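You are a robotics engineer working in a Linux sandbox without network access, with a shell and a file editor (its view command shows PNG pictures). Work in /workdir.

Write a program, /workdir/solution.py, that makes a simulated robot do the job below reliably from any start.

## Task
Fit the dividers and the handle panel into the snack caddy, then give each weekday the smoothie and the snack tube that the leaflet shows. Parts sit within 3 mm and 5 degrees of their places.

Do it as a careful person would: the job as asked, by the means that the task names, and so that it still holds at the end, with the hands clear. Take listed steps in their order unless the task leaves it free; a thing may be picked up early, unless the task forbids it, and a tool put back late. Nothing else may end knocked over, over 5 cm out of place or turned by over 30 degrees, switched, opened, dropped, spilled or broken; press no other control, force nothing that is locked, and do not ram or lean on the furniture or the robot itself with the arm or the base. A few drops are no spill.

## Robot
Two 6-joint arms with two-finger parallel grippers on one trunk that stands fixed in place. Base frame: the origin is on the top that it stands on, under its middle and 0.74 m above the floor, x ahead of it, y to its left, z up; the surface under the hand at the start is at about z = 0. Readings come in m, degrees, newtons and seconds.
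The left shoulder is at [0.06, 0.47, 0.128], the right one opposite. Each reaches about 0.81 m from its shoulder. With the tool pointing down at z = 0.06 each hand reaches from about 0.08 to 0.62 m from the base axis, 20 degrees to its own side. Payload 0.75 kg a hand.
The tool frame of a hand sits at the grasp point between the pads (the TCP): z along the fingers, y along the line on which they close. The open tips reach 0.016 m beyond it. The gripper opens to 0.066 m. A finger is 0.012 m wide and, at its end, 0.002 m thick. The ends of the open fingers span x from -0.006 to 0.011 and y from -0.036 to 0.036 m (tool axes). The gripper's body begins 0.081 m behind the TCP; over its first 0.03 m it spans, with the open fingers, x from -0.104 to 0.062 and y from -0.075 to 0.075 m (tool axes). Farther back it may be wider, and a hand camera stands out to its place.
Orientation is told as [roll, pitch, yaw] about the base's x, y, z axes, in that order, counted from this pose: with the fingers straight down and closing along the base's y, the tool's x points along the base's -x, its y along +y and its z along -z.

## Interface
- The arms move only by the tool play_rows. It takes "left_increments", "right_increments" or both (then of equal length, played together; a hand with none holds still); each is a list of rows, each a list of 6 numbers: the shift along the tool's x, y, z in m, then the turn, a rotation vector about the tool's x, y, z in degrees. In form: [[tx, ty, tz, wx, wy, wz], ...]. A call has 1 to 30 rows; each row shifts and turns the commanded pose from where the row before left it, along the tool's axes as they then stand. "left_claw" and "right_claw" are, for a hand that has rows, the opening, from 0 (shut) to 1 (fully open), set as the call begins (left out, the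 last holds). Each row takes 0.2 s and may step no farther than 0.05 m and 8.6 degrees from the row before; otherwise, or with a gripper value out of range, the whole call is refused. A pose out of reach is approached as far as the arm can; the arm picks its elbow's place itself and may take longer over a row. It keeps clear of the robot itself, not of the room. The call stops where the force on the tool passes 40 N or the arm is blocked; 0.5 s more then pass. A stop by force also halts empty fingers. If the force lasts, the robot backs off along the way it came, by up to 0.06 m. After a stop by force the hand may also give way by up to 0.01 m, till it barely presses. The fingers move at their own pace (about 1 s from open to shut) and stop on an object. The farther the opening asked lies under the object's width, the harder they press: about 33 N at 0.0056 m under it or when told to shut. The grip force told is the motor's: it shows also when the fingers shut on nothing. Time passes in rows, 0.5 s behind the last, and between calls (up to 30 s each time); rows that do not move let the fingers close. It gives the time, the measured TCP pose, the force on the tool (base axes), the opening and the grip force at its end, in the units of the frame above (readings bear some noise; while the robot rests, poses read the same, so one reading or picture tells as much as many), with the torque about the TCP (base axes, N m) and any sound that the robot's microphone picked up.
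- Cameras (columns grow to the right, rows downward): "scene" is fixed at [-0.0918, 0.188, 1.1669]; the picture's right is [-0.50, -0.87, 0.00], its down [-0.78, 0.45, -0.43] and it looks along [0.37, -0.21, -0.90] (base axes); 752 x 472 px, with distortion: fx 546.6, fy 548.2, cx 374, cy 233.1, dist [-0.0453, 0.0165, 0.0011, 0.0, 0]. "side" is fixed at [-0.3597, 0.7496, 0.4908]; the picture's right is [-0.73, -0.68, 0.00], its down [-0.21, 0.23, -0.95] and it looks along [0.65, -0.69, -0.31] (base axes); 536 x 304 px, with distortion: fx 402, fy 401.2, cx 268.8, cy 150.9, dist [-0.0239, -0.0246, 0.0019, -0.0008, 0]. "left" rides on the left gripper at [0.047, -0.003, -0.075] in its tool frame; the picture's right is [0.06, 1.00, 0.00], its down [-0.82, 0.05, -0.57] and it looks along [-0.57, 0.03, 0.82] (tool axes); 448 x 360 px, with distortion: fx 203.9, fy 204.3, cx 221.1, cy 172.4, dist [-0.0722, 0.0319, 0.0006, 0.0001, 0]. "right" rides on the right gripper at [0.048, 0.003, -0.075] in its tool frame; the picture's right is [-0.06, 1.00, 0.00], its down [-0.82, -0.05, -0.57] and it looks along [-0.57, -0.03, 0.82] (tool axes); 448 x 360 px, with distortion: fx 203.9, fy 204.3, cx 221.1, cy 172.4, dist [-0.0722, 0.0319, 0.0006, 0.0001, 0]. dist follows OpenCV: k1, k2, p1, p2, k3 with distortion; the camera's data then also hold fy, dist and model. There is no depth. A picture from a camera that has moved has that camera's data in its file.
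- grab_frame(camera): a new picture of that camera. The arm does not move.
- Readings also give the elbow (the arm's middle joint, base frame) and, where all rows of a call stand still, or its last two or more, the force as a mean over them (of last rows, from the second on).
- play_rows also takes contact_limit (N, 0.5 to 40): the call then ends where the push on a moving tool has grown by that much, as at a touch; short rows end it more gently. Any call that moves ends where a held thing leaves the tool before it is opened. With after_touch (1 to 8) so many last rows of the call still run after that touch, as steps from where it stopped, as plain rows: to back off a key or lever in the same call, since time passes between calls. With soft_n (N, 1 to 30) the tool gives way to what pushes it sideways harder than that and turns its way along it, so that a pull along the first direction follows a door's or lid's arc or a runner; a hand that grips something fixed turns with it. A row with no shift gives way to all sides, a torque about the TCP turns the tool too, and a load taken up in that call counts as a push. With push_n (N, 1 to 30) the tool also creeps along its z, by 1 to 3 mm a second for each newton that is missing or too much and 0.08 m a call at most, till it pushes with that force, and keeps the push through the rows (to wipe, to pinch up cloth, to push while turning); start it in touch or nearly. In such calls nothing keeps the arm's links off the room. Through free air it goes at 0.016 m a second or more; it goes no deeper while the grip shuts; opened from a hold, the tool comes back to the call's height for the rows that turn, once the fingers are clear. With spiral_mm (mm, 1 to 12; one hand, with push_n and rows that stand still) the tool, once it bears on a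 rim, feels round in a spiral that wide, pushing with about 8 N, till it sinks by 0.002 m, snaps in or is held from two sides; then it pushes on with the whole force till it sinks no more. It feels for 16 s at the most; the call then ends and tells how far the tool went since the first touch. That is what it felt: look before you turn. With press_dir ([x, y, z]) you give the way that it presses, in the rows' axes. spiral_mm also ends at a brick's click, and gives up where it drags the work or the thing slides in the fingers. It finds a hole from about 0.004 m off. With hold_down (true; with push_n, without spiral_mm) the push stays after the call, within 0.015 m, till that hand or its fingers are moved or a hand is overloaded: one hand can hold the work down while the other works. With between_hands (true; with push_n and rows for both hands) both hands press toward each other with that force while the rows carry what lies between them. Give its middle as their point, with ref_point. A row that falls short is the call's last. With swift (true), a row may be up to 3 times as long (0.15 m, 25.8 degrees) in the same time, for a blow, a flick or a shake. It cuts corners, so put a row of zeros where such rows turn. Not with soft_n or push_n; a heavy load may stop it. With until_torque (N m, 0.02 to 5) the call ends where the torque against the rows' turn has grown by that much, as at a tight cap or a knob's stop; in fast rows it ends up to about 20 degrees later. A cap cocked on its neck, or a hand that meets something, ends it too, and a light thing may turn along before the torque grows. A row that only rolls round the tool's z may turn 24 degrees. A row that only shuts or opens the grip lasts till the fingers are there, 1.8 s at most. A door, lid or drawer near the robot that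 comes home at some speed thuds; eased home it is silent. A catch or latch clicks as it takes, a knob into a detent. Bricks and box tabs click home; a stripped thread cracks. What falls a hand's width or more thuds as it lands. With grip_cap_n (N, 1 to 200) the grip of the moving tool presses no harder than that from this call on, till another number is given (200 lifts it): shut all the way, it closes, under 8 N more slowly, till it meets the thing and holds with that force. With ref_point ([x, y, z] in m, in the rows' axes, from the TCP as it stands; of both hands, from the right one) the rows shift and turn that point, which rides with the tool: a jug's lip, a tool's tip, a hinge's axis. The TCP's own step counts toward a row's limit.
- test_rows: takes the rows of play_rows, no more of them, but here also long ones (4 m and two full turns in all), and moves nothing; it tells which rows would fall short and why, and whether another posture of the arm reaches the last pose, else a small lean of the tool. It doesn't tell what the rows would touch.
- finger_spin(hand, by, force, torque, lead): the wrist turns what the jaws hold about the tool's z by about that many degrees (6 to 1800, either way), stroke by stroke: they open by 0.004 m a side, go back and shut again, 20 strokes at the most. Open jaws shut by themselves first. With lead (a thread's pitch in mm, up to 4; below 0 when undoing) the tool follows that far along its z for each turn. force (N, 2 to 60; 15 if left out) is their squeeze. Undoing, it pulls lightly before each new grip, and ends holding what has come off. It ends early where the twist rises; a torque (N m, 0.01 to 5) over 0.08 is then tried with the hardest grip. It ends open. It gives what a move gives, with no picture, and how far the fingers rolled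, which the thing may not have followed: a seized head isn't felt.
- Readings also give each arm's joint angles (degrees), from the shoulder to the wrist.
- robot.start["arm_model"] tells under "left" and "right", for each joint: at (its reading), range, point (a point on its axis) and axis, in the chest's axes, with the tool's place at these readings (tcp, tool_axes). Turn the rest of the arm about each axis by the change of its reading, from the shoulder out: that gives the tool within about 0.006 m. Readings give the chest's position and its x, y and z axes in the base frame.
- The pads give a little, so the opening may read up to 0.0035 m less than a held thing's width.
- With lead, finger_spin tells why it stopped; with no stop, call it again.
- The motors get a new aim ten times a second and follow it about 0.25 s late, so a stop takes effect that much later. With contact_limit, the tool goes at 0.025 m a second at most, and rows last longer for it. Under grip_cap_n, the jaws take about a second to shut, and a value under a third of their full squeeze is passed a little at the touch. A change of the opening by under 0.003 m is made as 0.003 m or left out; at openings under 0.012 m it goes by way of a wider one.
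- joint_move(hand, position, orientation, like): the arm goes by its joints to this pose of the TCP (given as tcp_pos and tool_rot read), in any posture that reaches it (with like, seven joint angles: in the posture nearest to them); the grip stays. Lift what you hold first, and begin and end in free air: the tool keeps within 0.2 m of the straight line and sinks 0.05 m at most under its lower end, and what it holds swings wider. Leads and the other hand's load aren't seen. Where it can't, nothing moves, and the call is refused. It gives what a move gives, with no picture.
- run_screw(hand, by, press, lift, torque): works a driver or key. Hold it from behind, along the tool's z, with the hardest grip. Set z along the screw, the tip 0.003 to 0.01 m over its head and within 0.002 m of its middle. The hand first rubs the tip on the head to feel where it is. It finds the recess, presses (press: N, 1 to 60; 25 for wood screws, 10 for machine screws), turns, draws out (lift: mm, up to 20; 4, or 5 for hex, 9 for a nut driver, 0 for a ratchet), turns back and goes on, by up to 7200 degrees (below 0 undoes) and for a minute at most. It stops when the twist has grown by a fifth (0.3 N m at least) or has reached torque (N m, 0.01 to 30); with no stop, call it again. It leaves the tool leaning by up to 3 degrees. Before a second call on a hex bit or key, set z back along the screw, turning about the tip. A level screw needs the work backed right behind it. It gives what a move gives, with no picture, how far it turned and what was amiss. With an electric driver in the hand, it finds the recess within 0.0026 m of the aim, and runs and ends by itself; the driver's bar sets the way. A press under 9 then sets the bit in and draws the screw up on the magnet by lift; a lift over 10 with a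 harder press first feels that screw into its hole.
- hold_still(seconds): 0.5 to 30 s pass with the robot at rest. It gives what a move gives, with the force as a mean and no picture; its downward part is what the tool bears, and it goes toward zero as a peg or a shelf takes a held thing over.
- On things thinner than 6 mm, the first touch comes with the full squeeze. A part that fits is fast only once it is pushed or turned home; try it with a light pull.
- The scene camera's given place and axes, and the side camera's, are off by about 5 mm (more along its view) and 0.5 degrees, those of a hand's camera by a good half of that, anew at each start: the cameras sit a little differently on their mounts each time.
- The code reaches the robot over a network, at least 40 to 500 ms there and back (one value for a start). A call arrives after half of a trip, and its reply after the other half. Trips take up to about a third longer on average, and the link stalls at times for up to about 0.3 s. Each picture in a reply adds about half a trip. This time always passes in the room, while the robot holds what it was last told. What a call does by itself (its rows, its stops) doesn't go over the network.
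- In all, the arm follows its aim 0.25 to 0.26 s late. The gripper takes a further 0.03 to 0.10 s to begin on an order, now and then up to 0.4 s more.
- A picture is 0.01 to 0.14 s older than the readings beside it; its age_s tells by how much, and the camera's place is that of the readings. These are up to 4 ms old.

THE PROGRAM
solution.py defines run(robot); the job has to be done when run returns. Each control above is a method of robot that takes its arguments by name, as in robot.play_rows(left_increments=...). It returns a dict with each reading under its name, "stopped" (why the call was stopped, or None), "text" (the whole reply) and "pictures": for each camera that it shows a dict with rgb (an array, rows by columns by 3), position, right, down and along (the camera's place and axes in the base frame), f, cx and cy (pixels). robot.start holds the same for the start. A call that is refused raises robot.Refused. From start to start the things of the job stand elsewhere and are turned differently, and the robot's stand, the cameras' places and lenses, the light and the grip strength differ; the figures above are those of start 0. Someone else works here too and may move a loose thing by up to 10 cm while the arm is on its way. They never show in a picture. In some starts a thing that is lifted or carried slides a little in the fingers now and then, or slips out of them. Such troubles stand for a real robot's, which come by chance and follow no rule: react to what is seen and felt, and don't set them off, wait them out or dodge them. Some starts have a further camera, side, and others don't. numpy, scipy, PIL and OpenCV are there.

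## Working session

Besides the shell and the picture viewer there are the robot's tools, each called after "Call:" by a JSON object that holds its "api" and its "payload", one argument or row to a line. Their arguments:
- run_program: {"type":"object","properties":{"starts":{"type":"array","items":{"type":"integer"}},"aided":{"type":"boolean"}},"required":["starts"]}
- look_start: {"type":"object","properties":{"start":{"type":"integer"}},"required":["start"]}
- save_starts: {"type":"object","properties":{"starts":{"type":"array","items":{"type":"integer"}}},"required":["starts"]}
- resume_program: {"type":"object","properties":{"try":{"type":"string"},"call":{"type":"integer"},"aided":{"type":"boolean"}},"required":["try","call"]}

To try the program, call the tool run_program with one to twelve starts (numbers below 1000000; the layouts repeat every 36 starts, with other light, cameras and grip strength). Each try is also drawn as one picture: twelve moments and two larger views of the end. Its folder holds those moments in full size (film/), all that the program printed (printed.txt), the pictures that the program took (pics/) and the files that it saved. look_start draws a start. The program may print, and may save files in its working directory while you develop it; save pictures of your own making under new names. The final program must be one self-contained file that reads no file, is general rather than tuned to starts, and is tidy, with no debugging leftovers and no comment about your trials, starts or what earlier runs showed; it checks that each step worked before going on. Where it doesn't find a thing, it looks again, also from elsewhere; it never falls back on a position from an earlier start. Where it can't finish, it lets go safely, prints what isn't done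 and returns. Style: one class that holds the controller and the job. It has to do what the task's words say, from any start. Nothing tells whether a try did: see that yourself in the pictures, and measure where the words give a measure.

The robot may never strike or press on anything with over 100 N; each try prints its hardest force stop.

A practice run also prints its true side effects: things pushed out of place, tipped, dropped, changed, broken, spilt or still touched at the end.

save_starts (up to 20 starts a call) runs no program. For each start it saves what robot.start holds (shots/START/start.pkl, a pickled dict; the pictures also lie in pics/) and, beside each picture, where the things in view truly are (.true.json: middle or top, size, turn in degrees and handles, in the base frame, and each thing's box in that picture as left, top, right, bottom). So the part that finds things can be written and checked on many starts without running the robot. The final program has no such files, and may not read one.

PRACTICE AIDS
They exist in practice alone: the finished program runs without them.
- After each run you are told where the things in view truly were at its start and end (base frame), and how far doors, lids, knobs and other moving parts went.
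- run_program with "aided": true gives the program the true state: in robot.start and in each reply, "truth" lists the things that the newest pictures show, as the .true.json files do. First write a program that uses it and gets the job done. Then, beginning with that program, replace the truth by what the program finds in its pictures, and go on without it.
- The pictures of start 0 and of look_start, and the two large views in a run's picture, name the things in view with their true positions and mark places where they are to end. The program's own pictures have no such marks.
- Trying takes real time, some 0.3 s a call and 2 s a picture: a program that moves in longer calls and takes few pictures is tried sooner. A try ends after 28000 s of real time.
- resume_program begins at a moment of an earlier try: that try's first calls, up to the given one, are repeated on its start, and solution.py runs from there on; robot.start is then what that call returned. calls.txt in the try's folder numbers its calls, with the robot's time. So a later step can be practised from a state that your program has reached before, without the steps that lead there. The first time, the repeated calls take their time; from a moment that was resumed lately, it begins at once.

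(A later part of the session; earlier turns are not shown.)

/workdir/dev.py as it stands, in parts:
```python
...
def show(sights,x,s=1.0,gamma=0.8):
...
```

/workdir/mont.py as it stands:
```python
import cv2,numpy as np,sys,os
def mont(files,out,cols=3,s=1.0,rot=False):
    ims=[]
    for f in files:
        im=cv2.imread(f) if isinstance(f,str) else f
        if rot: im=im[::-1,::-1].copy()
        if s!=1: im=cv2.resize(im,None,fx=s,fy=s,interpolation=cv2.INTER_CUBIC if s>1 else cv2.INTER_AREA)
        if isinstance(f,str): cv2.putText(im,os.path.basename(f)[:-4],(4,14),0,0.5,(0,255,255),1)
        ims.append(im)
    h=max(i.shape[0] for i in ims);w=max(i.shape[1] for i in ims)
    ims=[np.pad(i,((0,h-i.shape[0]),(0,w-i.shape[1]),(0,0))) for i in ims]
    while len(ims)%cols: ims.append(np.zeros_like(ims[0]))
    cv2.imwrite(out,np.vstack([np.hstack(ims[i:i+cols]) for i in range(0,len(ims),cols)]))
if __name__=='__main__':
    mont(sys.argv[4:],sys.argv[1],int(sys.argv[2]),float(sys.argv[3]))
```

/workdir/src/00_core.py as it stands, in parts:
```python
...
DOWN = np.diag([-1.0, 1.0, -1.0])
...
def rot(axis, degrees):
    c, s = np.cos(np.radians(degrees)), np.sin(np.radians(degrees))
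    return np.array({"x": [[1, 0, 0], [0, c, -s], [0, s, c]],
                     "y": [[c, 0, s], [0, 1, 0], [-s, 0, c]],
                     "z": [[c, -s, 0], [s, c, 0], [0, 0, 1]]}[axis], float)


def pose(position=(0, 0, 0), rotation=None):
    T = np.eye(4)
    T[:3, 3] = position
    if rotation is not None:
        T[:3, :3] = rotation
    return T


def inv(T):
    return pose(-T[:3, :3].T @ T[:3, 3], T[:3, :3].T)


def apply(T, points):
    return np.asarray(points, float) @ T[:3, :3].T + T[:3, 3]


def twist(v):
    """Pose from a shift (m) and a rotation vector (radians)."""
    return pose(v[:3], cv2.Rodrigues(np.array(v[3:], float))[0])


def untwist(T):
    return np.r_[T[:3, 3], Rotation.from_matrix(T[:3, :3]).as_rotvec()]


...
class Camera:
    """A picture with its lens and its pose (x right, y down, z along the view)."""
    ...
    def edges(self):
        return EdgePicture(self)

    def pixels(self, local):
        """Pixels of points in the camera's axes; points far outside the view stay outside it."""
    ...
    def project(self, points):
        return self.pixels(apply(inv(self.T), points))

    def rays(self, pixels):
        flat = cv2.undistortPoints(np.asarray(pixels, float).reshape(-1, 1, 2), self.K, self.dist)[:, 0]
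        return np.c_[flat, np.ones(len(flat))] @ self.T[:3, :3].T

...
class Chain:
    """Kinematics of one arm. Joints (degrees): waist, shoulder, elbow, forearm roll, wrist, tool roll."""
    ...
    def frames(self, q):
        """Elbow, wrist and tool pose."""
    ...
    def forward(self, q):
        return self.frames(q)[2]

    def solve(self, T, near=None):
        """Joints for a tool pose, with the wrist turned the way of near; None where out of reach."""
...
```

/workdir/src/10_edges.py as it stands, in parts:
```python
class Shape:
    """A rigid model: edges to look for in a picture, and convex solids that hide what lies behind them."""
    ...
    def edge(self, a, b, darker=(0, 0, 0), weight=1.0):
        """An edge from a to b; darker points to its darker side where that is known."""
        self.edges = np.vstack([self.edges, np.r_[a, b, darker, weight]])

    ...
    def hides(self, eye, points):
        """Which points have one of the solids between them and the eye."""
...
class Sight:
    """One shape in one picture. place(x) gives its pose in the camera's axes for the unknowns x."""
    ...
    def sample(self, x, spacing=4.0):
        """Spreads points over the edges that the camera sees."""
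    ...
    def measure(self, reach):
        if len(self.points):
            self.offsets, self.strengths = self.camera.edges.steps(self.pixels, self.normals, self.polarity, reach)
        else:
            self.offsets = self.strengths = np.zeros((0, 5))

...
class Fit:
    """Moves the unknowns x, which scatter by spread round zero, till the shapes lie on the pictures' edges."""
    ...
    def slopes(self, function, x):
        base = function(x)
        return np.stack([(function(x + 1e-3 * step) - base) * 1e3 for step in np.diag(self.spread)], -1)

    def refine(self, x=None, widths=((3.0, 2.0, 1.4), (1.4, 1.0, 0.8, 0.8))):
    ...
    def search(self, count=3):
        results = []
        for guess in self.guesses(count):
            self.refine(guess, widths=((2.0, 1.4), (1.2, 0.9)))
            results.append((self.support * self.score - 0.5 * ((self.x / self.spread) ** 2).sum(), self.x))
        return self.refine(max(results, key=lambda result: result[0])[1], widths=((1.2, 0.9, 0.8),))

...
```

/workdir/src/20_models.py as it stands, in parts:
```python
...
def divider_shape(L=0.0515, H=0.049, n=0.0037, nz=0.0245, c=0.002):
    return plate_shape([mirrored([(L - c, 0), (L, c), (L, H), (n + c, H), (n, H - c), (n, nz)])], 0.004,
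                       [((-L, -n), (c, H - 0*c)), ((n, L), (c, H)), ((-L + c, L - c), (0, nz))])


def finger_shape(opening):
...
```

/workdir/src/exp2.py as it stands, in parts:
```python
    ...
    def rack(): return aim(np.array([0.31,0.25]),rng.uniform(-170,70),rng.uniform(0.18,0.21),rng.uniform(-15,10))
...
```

View /workdir/v/a.png

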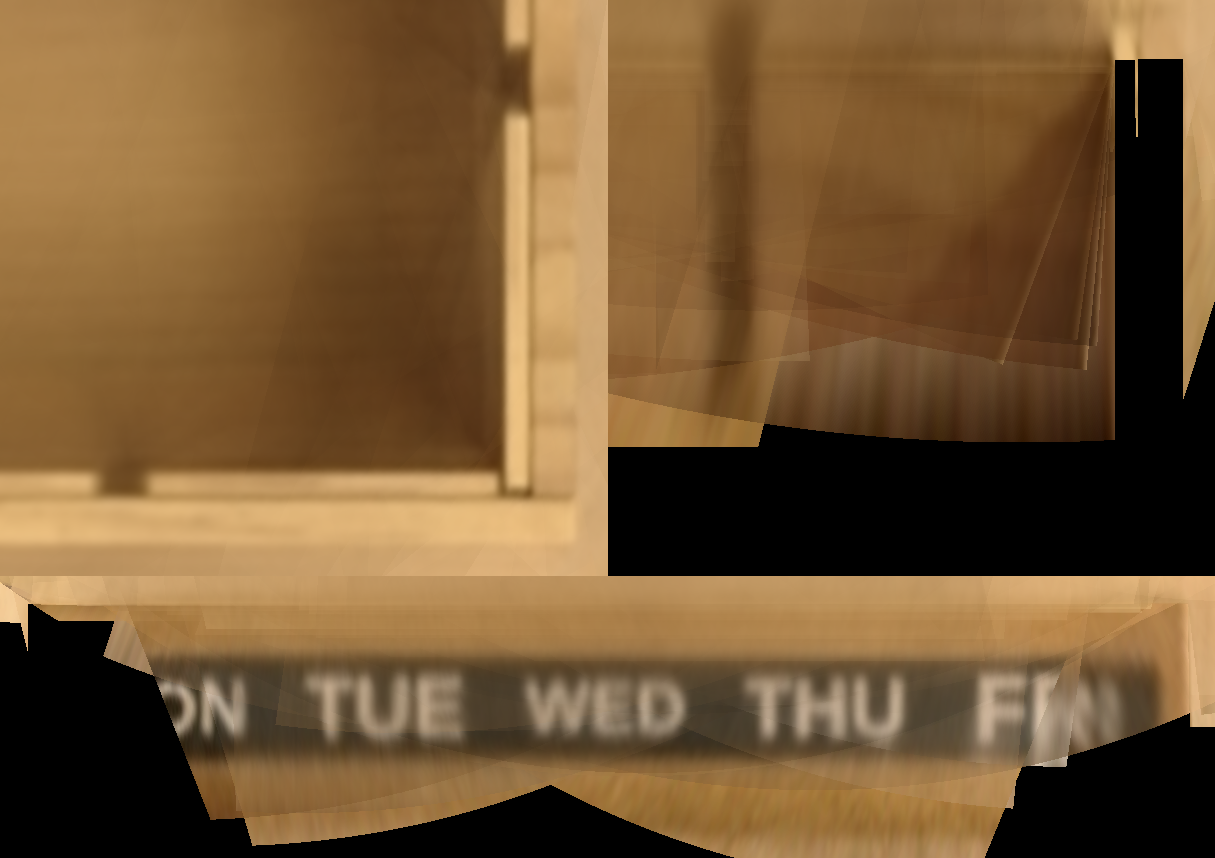

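```bash
cd /workdir; export OMP_NUM_THREADS=1 OPENBLAS_NUM_THREADS=1; sed -i '1i import os;os.environ["OMP_NUM_THREADS"]="1";os.environ["OPENBLAS_NUM_THREADS"]="1"' dev.py; cat >> dev.py <<'E'
def readpose(r,h): return pose(r[h+'_tcp_pos'],Rotation.from_euler('xyz',r[h+'_tool_rot'],degrees=True).as_matrix()@DOWN)
def start(s): return pickle.load(open(f'/workdir/shots/{s}/start.pkl','rb'))
def truth(s): return json.load(open(f'/workdir/shots/{s}/pics/000_scene.true.json'))['things']
E
cat > t3.py <<'E'
from dev import *
st=start(1);cam=Camera(st['pictures']['left'])
d=pickle.load(open('runs/006_start1/log.pkl','rb'))
C=[l for l in d['log'] if l['tag']=='claw' and l['h']=='left']
def ray(l,uv):
    cam=Camera(l['pics']['left']);M=inv(l['T'])@cam.T;cam.T=M
    return M[:3,3]+[0,l['r']['left_opening']/2,0],cam.rays([uv])[0]
def tri(a,b):
    (p,u),(q,v)=ray(C[0],(60+a[0]/3,110+(a[1]-756)/3)),ray(C[2],(100+(b[0]-729)/3,110+(b[1]-756)/3))
    t=np.linalg.lstsq(np.c_[u,-v],q-p,rcond=None)[0];return (p+t[0]*u)*1e3,(q+t[1]*v)*1e3
print(tri((281,797),(997,802)),tri((290,853),(1000,858)),tri((240,888),(967,897)),tri((12,1403),(819,1408)),tri((80,1375),(855,1375)),sep='\n')
E
python3 t3.py
```

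```text
(array([10.116,  0.76 , 14.316]), array([10.358,  0.76 , 14.416]))
(array([ 0.168,  0.93 , 14.726]), array([ 0.379,  0.931, 14.836]))
(array([ 2.858, -1.582, -1.737]), array([ 2.698, -1.588, -1.835]))
(array([-15.998,  -6.597, -57.567]), array([-15.893,  -6.596, -57.205]))
(array([-25.464,  -6.836, -52.342]), array([-25.18 ,  -6.861, -51.512]))
```

```bash
cd /workdir; cat > t4.py <<'E'
from dev import *
def mk(opening):
  def make(xa,xb,za,zb,y0,y1,xc,yc,xd,yd):
    sh=Shape()
    for s in(-1,1):
        o=opening/2
        sh.edge((xa,s*(o+y0),za),(xb,s*(o+y0),zb),darker=(0,s,0),weight=3)
        sh.edge((xb,s*(o+y0),zb),(xc,s*(o+yc),-0.045),darker=(0,s,0))
        sh.edge((xa,s*(o+y1),za),(xd,s*(o+yd),-0.012),darker=(0,0,-1))
    return sh
  return make
p0=dict(xa=0.008,xb=-0.002,za=0.016,zb=0.016,y0=0.,y1=0.001,xc=-0.024,yc=0.0065,xd=0.019,yd=0.017)
views=[]
def add(pic,T,opening,tag):
    cam=Camera(pic);M=inv(T)@cam.T
    views.append(dict(cam=cam,place=lambda x:inv(M@twist(x)),x=np.zeros(6),o=opening,M=M,tag=tag))
for s in range(36):
    st=start(s)
    for h in('left','right'): add(st['pictures'][h],readpose(st,h),0.066,(s,h))
d=pickle.load(open('runs/006_start1/log.pkl','rb'))
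for l in d['log']:
    if l['tag']=='claw' and l['r'][l['h']+'_opening']>0.01: add(l['pics'][l['h']],l['T'],l['r'][l['h']+'_opening'],(1,l['h']))
SP=[0.002]*3+[0.004]*3
from scipy.optimize import least_squares
keys=list(p0);p=np.array(list(p0.values()))
for v in views:
    v['x']=Fit([Sight(v['cam'],mk(v['o'])(*p),v['place'])],SP).search().x
for it in range(7):
    obs=[]
    for v in views:
        si=Sight(v['cam'],mk(v['o'])(*p),v['place'])
        f=Fit([si],SP).refine(v['x']);v['x']=f.x;v['score']=f.score;v['si']=si
        si.sample(f.x);si.measure(7);w=2.5 if it<3 else 1.0
        like=si.strengths*np.exp(-0.5*(si.offsets/w)**2);like*=(si.weights/(like.sum(1)+0.25))[:,None]
        Jx=f.slopes(si.across,f.x);T=v['place'](f.x);E0=mk(v['o'])(*p).edges[:,:6];Jp=[]
        for j in range(len(p)):
            e=(mk(v['o'])(*(p+1e-5*np.eye(len(p))[j])).edges[:,:6]-E0)[si.index];dp=e[:,:3]+si.share[:,None]*(e[:,3:]-e[:,:3])
            Jp.append(((v['cam'].pixels(apply(T,si.points+dp))-si.pixels)*si.normals).sum(1)*1e2*3)
        obs.append((v['tag'],Jx,np.array(Jp).T,like.sum(1),(like*si.offsets).sum(1),f.x/f.spread))
    tags=sorted({o[0] for o in obs});n=len(p);N=n+6*len(tags);A=np.zeros((N,N));b=np.zeros(N)
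    A[:n,:n]+=np.eye(n)*0.3;A[n:,n:]+=np.eye(N-n)
    for tag,Jx,Jp,W,r,z in obs:
        k=n+6*tags.index(tag);idx=np.r_[0:n,k:k+6];J=np.c_[Jp,Jx]
        A[np.ix_(idx,idx)]+=(J.T*W)@J*4;b[idx]+=J.T@(r+W*(Jx@z))*4
    sol=np.linalg.solve(A,b);p=p+sol[:n]*0.003
    for v in views: k=n+6*tags.index(v['tag']);v['x']=sol[k:k+6]*SP
    print('%.3f %.3f'%(np.mean([v['score'] for v in views]),np.min([v['score'] for v in views])),dict(zip(keys,(p*1e3).round(2).tolist())))
X=np.array([v['x'] for v in views[:72]]);print(X.mean(0)*1e3,X.std(0)*1e3)
for h in (0,1):
    G=np.array([untwist(inv(views[h]['M'])@v['M']) for v in views[h:72:2]]);Tt=np.array([untwist(inv(views[h]['M'])@v['M']@twist(v['x'])) for v in views[h:72:2]])
    print('given sd',G.std(0)*1e3,'fitted sd',Tt.std(0)*1e3)
for v in views[2:4]+views[72:]: print(v['tag'],v['o'],Fit([v['si']],SP).refine(v['x']).x*1e3)
mont([show([v['si']],v['x'],1.5) for v in (views[0],views[7],views[74],views[75])],'v/a.png',2)
E
python3 t4.py
```

```text
0.763 0.709 {'xa': 7.04, 'xb': -2.05, 'za': 16.38, 'zb': 16.25, 'y0': 0.38, 'y1': -0.38, 'xc': -23.86, 'yc': 6.42, 'xd': 18.87, 'yd': 11.65}
0.816 0.770 {'xa': 6.96, 'xb': -2.03, 'za': 16.48, 'zb': 16.46, 'y0': 0.42, 'y1': 0.77, 'xc': -23.86, 'yc': 6.43, 'xd': 18.61, 'yd': 7.52}
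0.856 0.825 {'xa': 7.02, 'xb': -1.97, 'za': 16.34, 'zb': 16.37, 'y0': 0.38, 'y1': 4.4, 'xc': -24.0, 'yc': 6.49, 'xd': 17.95, 'yd': 4.97}
0.904 0.858 {'xa': 6.93, 'xb': -1.64, 'za': 15.64, 'zb': 15.62, 'y0': 0.14, 'y1': 5.69, 'xc': -23.81, 'yc': 6.34, 'xd': 17.04, 'yd': 4.89}
0.941 0.884 {'xa': 7.19, 'xb': -1.66, 'za': 15.71, 'zb': 15.68, 'y0': 0.16, 'y1': 4.7, 'xc': -23.69, 'yc': 6.28, 'xd': 15.64, 'yd': 8.21}
0.963 0.919 {'xa': 7.56, 'xb': -1.64, 'za': 15.7, 'zb': 15.71, 'y0': 0.16, 'y1': 3.75, 'xc': -23.7, 'yc': 6.29, 'xd': 14.38, 'yd': 11.97}
0.973 0.934 {'xa': 7.71, 'xb': -1.64, 'za': 15.7, 'zb': 15.72, 'y0': 0.16, 'y1': 3.33, 'xc': -23.7, 'yc': 6.29, 'xd': 13.71, 'yd': 14.04}
[-0.683 -0.003  0.022 -0.096  0.921  0.134] [1.764 1.719 3.47  2.74  4.145 3.315]
given sd [0.175 0.17  0.177 0.883 0.878 0.819] fitted sd [1.544 1.595 3.502 2.425 2.678 3.353]
given sd [0.196 0.408 0.294 0.912 1.091 0.904] fitted sd [1.863 1.589 3.278 2.918 2.287 2.987]
(1, 'left') 0.066 [-1.458  0.295  2.519 -1.     1.649 -1.795]
(1, 'right') 0.066 [-1.121 -2.148 -4.29   0.542 -2.159  0.268]
(1, 'left') 0.066 [-1.484  0.335  3.187 -1.192  1.206 -1.624]
(1, 'left') 0.0499 [-1.484  0.487  2.98  -0.643  1.268 -1.75 ]
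(1, 'left') 0.0329 [-1.121  0.744  3.063  0.435  0.459 -1.69 ]
(1, 'left') 0.017 [-1.172  1.002  2.264  0.755 -0.047 -0.488]
(1, 'left') 0.066 [-1.676  0.616  3.065 -1.049  1.798 -1.368]
(1, 'right') 0.066 [-1.255 -2.075 -3.66  -0.239 -2.356  0.788]
(1, 'right') 0.0499 [-1.299 -2.328 -3.421  0.767 -1.724  1.027]
(1, 'right') 0.0329 [-1.282 -2.31  -3.608  1.629 -1.442  0.526]
(1, 'right') 0.017 [-1.226 -1.917 -4.204  1.554 -0.424  0.592]
(1, 'right') 0.066 [-1.429 -2.119 -3.499 -0.063 -1.862  1.229]
```

```bash
cd /workdir; sed -i 's/A\[:n,:n\]+=np.eye(n)\*0.3;/A[:n,:n]+=np.eye(n)*0.3;A[5,5]+=1e7;/; s/^SP=.*/SP=[0.002,0.002,0.004]+[0.004]*3/; s/y1=0.001,xc=-0.024,yc=0.0065,xd=0.019,yd=0.017/y1=0.0006,xc=-0.0237,yc=0.0063,xd=0.0137,yd=0.014/; s/xa=0.008,xb=-0.002,za=0.016,zb=0.016,y0=0./xa=0.0077,xb=-0.0016,za=0.0157,zb=0.0157,y0=0.00016/' t4.py; python3 t4.py | sed -n 6,10p
cat > t5.py <<'E'
from dev import *
from scipy.optimize import least_squares
out=pickle.load(open('t2.pkl','rb'))
def torques(ch,q):
    # gravity moments about the joints, unit masses
    el,wr,T=ch.frames(q)
    W=rot('z',q[0]);F=W@rot('y',q[1]+q[2]-90);F4=F@rot('x',q[3])
    axes=[np.array([0,0,1.]),W[:,1],W[:,1],F[:,0],F4[:,1],T[:3,2]]
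    pts=[ch.shoulder,ch.shoulder,el,wr,wr,wr]
    m=[(0.8,(ch.shoulder+2*el)/3,1),(0.75,(el+wr)/2,2),(0.7,apply(T,[-0.01,0,-0.1]),5)]
    return np.array([sum(mm*np.cross(c-p,[0,0,-9.81])@a for mm,c,k in m if j<=k) for j,(a,p) in enumerate(zip(axes,pts))])
for run,res in out.items():
    st=pickle.load(open(f'runs/005_start{run}/log.pkl','rb'))['start']
    for h in('left','right'):
        ch=Chain(st['arm_model'][h],np.array(st['chest position']))
        R=[r for r in res if r['l']['h']==h]
        for r in R: r['q']=ch.solve(r['l']['T'],r['l']['q']);r['tau']=torques(ch,r['q'])
        def resid(p,mode):
            o=[]
            for r in R:
                q=r['q']+p[:6]+(p[15:21]*r['tau'] if mode else 0)
                C=ch.forward(q)@r['M']@twist(p[6:12]*1e-3)
                To=r['To']@pose([p[12]*1e-3,p[13]*1e-3,0],rot('z',p[14])) if r['l']['tag']!='rack' else np.eye(4)
                if r['l']['tag']=='rack' : meas=r['l']['T']@twist(r['x'])
                else: meas=To@inv(r['To'])@r['l']['T']@twist(r['x'])
                e=untwist(inv(C@inv(r['M']))@meas);o.append(np.r_[e[:3]*1e3,np.degrees(e[3:])*3])
            return np.r_[np.ravel(o),p[:6]/3,p[6:9]/2,p[9:12]/4,p[12:14]/0.3,p[14]/0.3,p[15:]/2]
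        for mode in(0,1):
            s=least_squares(resid,np.zeros(21),args=(mode,));e=s.fun[:6*len(R)].reshape(-1,6)/[1,1,1,3,3,3]
            print(run,h,mode,'off',s.x[:6].round(2),'mount',s.x[6:12].round(1),'k',s.x[15:].round(2),'rms',np.sqrt((e**2).mean(0)).round(2))
        print('   tau mean',np.mean([r['tau'] for r in R],0).round(2),'sd',np.std([r['tau'] for r in R],0).round(2))
E
python3 t5.py
```

```text
0.972 0.932 {'xa': 8.36, 'xb': -1.71, 'za': 15.82, 'zb': 15.83, 'y0': 0.18, 'y1': 0.6, 'xc': -23.74, 'yc': 6.28, 'xd': 13.48, 'yd': 14.78}
0.972 0.932 {'xa': 8.36, 'xb': -1.71, 'za': 15.82, 'zb': 15.83, 'y0': 0.18, 'y1': 0.6, 'xc': -23.74, 'yc': 6.28, 'xd': 13.48, 'yd': 14.77}
[-0.702 -0.009  0.103 -0.113  1.101  0.063] [1.779 1.744 3.481 2.817 4.432 3.386]
given sd [0.175 0.17  0.177 0.883 0.878 0.819] fitted sd [1.563 1.616 3.512 2.466 2.731 3.39 ]
given sd [0.196 0.408 0.294 0.912 1.091 0.904] fitted sd [1.887 1.618 3.289 3.003 2.303 3.035]
1 left 0 off [ 0.81  1.27 -1.46  0.11  3.15  3.48] mount [-0.1  0.3  2.3 -3.5 -1.7 -0.7] k [0. 0. 0. 0. 0. 0.] rms [1.21 1.43 1.2  0.41 0.59 0.2 ]
1 left 1 off [ 0.8   1.44 -0.52  0.12  3.48  3.47] mount [-0.1 -0.8  3.7 -4.9 -2.1 -0.9] k [-0.   -0.03 -0.41 -0.05  2.55  0.04] rms [1.18 1.3  1.13 0.43 0.52 0.22]
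   tau mean [ 0.    5.28  3.16 -0.02  0.03  0.  ] sd [0.   1.23 0.08 0.12 0.1  0.  ]
1 right 0 off [-0.28 -0.53  0.49  1.16 -0.75  0.77] mount [-1.5 -2.9 -3.9 -3.5  0.8  1.1] k [0. 0. 0. 0. 0. 0.] rms [0.52 0.35 0.45 0.15 0.14 0.06]
1 right 1 off [-0.27 -0.81  0.57  1.14 -0.78  0.77] mount [-1.5 -2.9 -3.7 -3.5  0.9  1.1] k [-0.    0.03  0.01  0.4  -0.4   0.  ] rms [0.45 0.31 0.41 0.13 0.17 0.06]
   tau mean [ 0.    7.1   3.17  0.07  0.04 -0.  ] sd [0.   0.94 0.1  0.14 0.1  0.  ]
2 left 0 off [ 0.73  0.23 -0.58 -0.93  1.3   2.4 ] mount [ 1.6  1.7 -3.8 -3.5  0.5  0.3] k [0. 0. 0. 0. 0. 0.] rms [0.87 0.96 0.64 0.33 0.32 0.12]
2 left 1 off [ 0.73  0.51  0.58 -0.92  1.47  2.39] mount [ 1.7  1.  -3.2 -4.8  0.4  0.2] k [ 0.   -0.04 -0.44  0.15  1.64 -0.03] rms [0.82 0.87 0.46 0.33 0.3  0.13]
   tau mean [ 0.    5.87  3.18 -0.    0.05  0.  ] sd [0.   1.62 0.1  0.12 0.1  0.  ]
2 right 0 off [-0.07  0.39  0.2  -1.19  0.56 -2.7 ] mount [-1.1 -1.1  2.1  0.9  0.5  0.3] k [0. 0. 0. 0. 0. 0.] rms [1.5  0.84 1.29 0.47 0.75 0.1 ]
2 right 1 off [-0.08  0.89 -1.23 -1.14  0.57 -2.71] mount [-1.2 -0.9  1.6  1.5  0.5  0.3] k [-0.   -0.05  0.42 -0.91 -0.34 -0.01] rms [1.55 0.78 1.21 0.46 0.73 0.09]
   tau mean [ 0.    6.96  3.14  0.05  0.01 -0.  ] sd [0.   0.97 0.1  0.12 0.1  0.  ]
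13 left 0 off [ 0.96 -0.43  0.22 -2.75 -0.08  2.39] mount [-3.1 -1.9 -3.   0.7 -3.6 -1.5] k [0. 0. 0. 0. 0. 0.] rms [0.61 0.95 0.37 0.27 0.17 0.09]
13 left 1 off [ 0.96 -0.38  0.78 -2.74  0.05  2.39] mount [-3.1 -2.2 -2.4 -0.6 -3.6 -1.5] k [-0.   -0.01 -0.21  0.86  0.55 -0.03] rms [0.56 0.95 0.37 0.27 0.17 0.09]
   tau mean [ 0.    5.9   3.18 -0.01  0.05  0.  ] sd [0.   1.63 0.09 0.12 0.1  0.  ]
13 right 0 off [ 0.   -0.31  0.17  0.14 -0.26  0.94] mount [ 0.2 -0.1 -0.5  0.2  3.2  2.3] k [0. 0. 0. 0. 0. 0.] rms [0.29 0.65 0.42 0.19 0.13 0.09]
13 right 1 off [ 0.   -0.33  0.2   0.13 -0.21  0.94] mount [ 0.2 -0.3 -0.2 -0.3  3.3  2.4] k [-0.    0.   -0.02  0.3   0.23  0.03] rms [0.28 0.63 0.43 0.2  0.12 0.09]
   tau mean [ 0.    5.97  3.13  0.04 -0.01 -0.  ] sd [0.   1.   0.08 0.13 0.11 0.  ]
```

```bash
cd /workdir
cat > t6.py <<'E'
from dev import *
out=pickle.load(open('t2.pkl','rb'))
V=[]
for run,res in out.items():
    for r in res:
        l=r['l']
        if l['tag']!='rack': continue
        cam=Camera(l['pics']['left']);cam.T=l['T']@twist(r['x'])@r['M']
        V.append((cam,Shape().add(finger_shape(0.066),l['T']@twist(r['x']))))
d=pickle.load(open('runs/003_start0/log.pkl','rb'))
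ds=divider_shape();rack=Shape()
for y in(0.162,0.222,0.282,0.342): rack.add(ds,pose([0.293,y,0.009]))
X=[]
for r in d[1:5]:
    cam=Camera(r['pictures']['left']);M=V and out[1][0]['M'];T=cam.T@inv(M);fing=Shape().add(finger_shape(0.066),inv(M))
    f=Fit([Sight(cam,rack,lambda x:inv(T@twist(x)@M),lambda x:[fing])],[0.006]*3+[0.035]*3).search();print(f.score)
    cam.T=T@twist(f.x)@M;X.append((cam,Shape().add(finger_shape(0.066),T@twist(f.x))))
def ortho(P,V,med=True):
    ims=[]
    for cam,fing in V:
        Q=P.reshape(-1,3);uv=cam.project(Q).astype(np.float32)
        ok=(uv>2).all(1)&(uv<[445,357]).all(1);ok[ok]&=~fing.hides(cam.T[:3,3],Q[ok])
        im=cv2.remap(cam.rgb[...,::-1].copy(),uv.reshape(P.shape[0],-1,2),None,cv2.INTER_CUBIC).astype(np.float32)
        im[~ok.reshape(P.shape[:2])]=np.nan;ims.append(im)
    return np.clip(np.nan_to_num((np.nanmedian(ims,0)/255)**0.7*280),0,255).astype(np.uint8)
def grid(im,a0,b0,s,step=20,flip=True):
    im=np.ascontiguousarray(im[::-1] if flip else im);h,w=im.shape[:2]
    for k in range(-400,400,step):
        x=int((k-a0)*s);y=int(h-1-(k-b0)*s)
        cv2.line(im,(x,0),(x,h),(0,200,0),1);cv2.putText(im,str(k),(x,12),0,0.4,(255,0,0))
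        cv2.line(im,(0,y),(w,y),(0,200,0),1);cv2.putText(im,str(k),(0,y),0,0.4,(255,0,0))
    return im
import warnings;warnings.simplefilter('ignore')
a,b=np.meshgrid(np.arange(-140,140,1/5),np.arange(-10,135,1/5))
P=np.stack([0*a+0.405,0.252+a/1e3,0.009+b/1e3],-1)
A=grid(ortho(P,[v for v in V if v[0].T[0,3]<0.26]+X[:2]),-140,-10,5)
a,b=np.meshgrid(np.arange(-150,150,1/2.4),np.arange(-90,160,1/2.4))
B=grid(ortho(np.stack([0.293+b/1e3,0.252-a/1e3,0*a+0.009],-1),V),-150,-90,2.4)
a,b=np.meshgrid(np.arange(-56,56,1/6),np.arange(-10,60,1/6))
C=grid(ortho(np.stack([0.293+a/1e3,0*a+0.224,0.009+b/1e3],-1),X[3:4]),-56,-10,6,10)
C=np.pad(C,((0,B.shape[0]-C.shape[0]),(0,A.shape[1]-B.shape[1]-C.shape[1]),(0,0)))
cv2.imwrite('v/a.png',np.vstack([A,np.hstack([B,C])]))
pickle.dump([(dict(rgb=c.rgb,K=c.K,dist=c.dist,T=c.T)) for c,_ in V+X],open('rackviews.pkl','wb'))
E
python3 t6.py
```

```text
0.7877632205538047
0.7644703555417354
0.7250259067290413
0.7401867822296396
```

View /workdir/v/a.png

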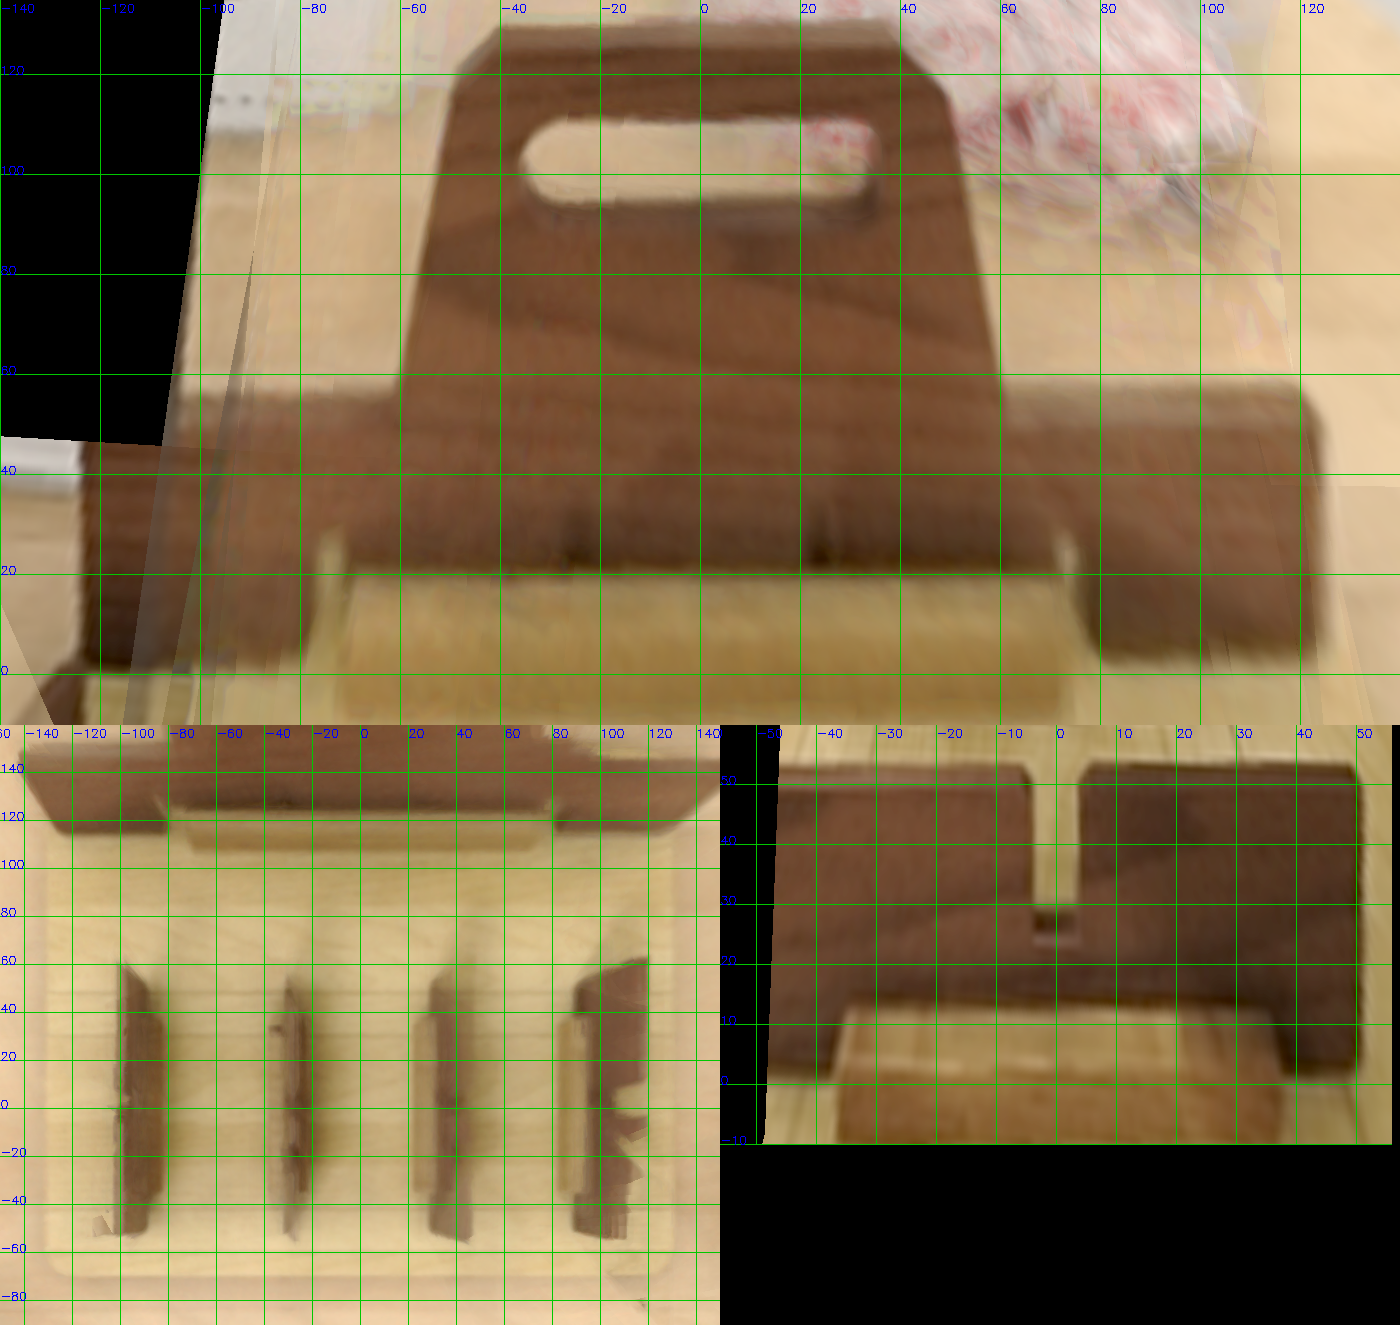

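```bash
cd /workdir
cat > t7.py <<'E'
from dev import *
for run in(1,2,13):
    d=pickle.load(open(f'runs/005_start{run}/log.pkl','rb'));st=d['start']
    for h in('left','right'):
        ch=Chain(st['arm_model'][h],np.array(st['chest position']))
        L=[l for l in d['log'] if l['h']==h]
        qc=np.array([ch.solve(l['cmd'],l['q']) for l in L]);qm=np.array([ch.solve(l['T'],l['q']) for l in L])
        r=np.array([np.hypot(*(ch.frames(q)[1]-ch.shoulder)[:2]) for q in qm])[1:]
        dq=np.diff(qc,axis=0);e=(qc-qm)[1:];o=[]
        for j in range(6):
            ok=np.abs(dq[:,j])>2.5;s=np.sign(dq[ok,j]);g=r[ok]/0.5 if j==1 else np.ones(ok.sum())
            A=np.c_[g,s*g] if j!=1 else np.c_[g,s*g,np.ones(len(g))]
            c=np.linalg.lstsq(A,e[ok,j],rcond=None)[0];o.append('%s(%.2f)'%(c.round(2),np.std(e[ok,j]-A@c)))
        print(run,h,*o)
E
python3 t7.py
```

```text
1 left [0.2  0.32](0.16) [-2.92  0.87  1.58](0.14) [-0.09  0.32](0.23) [-0.83  0.18](0.22) [-0.1   0.08](0.18) [0.23 0.43](0.21)
1 right [-0.13  0.25](0.11) [-2.85  0.96  1.94](0.21) [-0.05  0.53](0.40) [0.62 0.14](0.11) [-0.29  0.28](0.31) [0.15 0.15](0.10)
2 left [0.26 0.31](0.15) [-1.83  0.75  0.95](0.24) [-0.28  0.46](0.40) [-0.98  0.26](0.32) [0.05 0.16](0.30) [0.14 0.43](0.35)
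2 right [-0.11  0.22](0.11) [-1.87  0.74  0.86](0.09) [0.17 0.31](0.33) [0.6  0.16](0.11) [-0.29  0.05](0.12) [0.14 0.14](0.16)
13 left [0.28 0.36](0.18) [-3.85  0.87  2.35](0.21) [0.1  0.42](0.59) [-0.94  0.21](0.28) [-0.23  0.11](0.39) [0.1  0.48](0.25)
13 right [-0.14  0.3 ](0.11) [-1.05  0.66  0.22](0.18) [-0.06  0.36](0.32) [0.46 0.21](0.20) [-0.13  0.16](0.21) [0.13 0.13](0.18)
```

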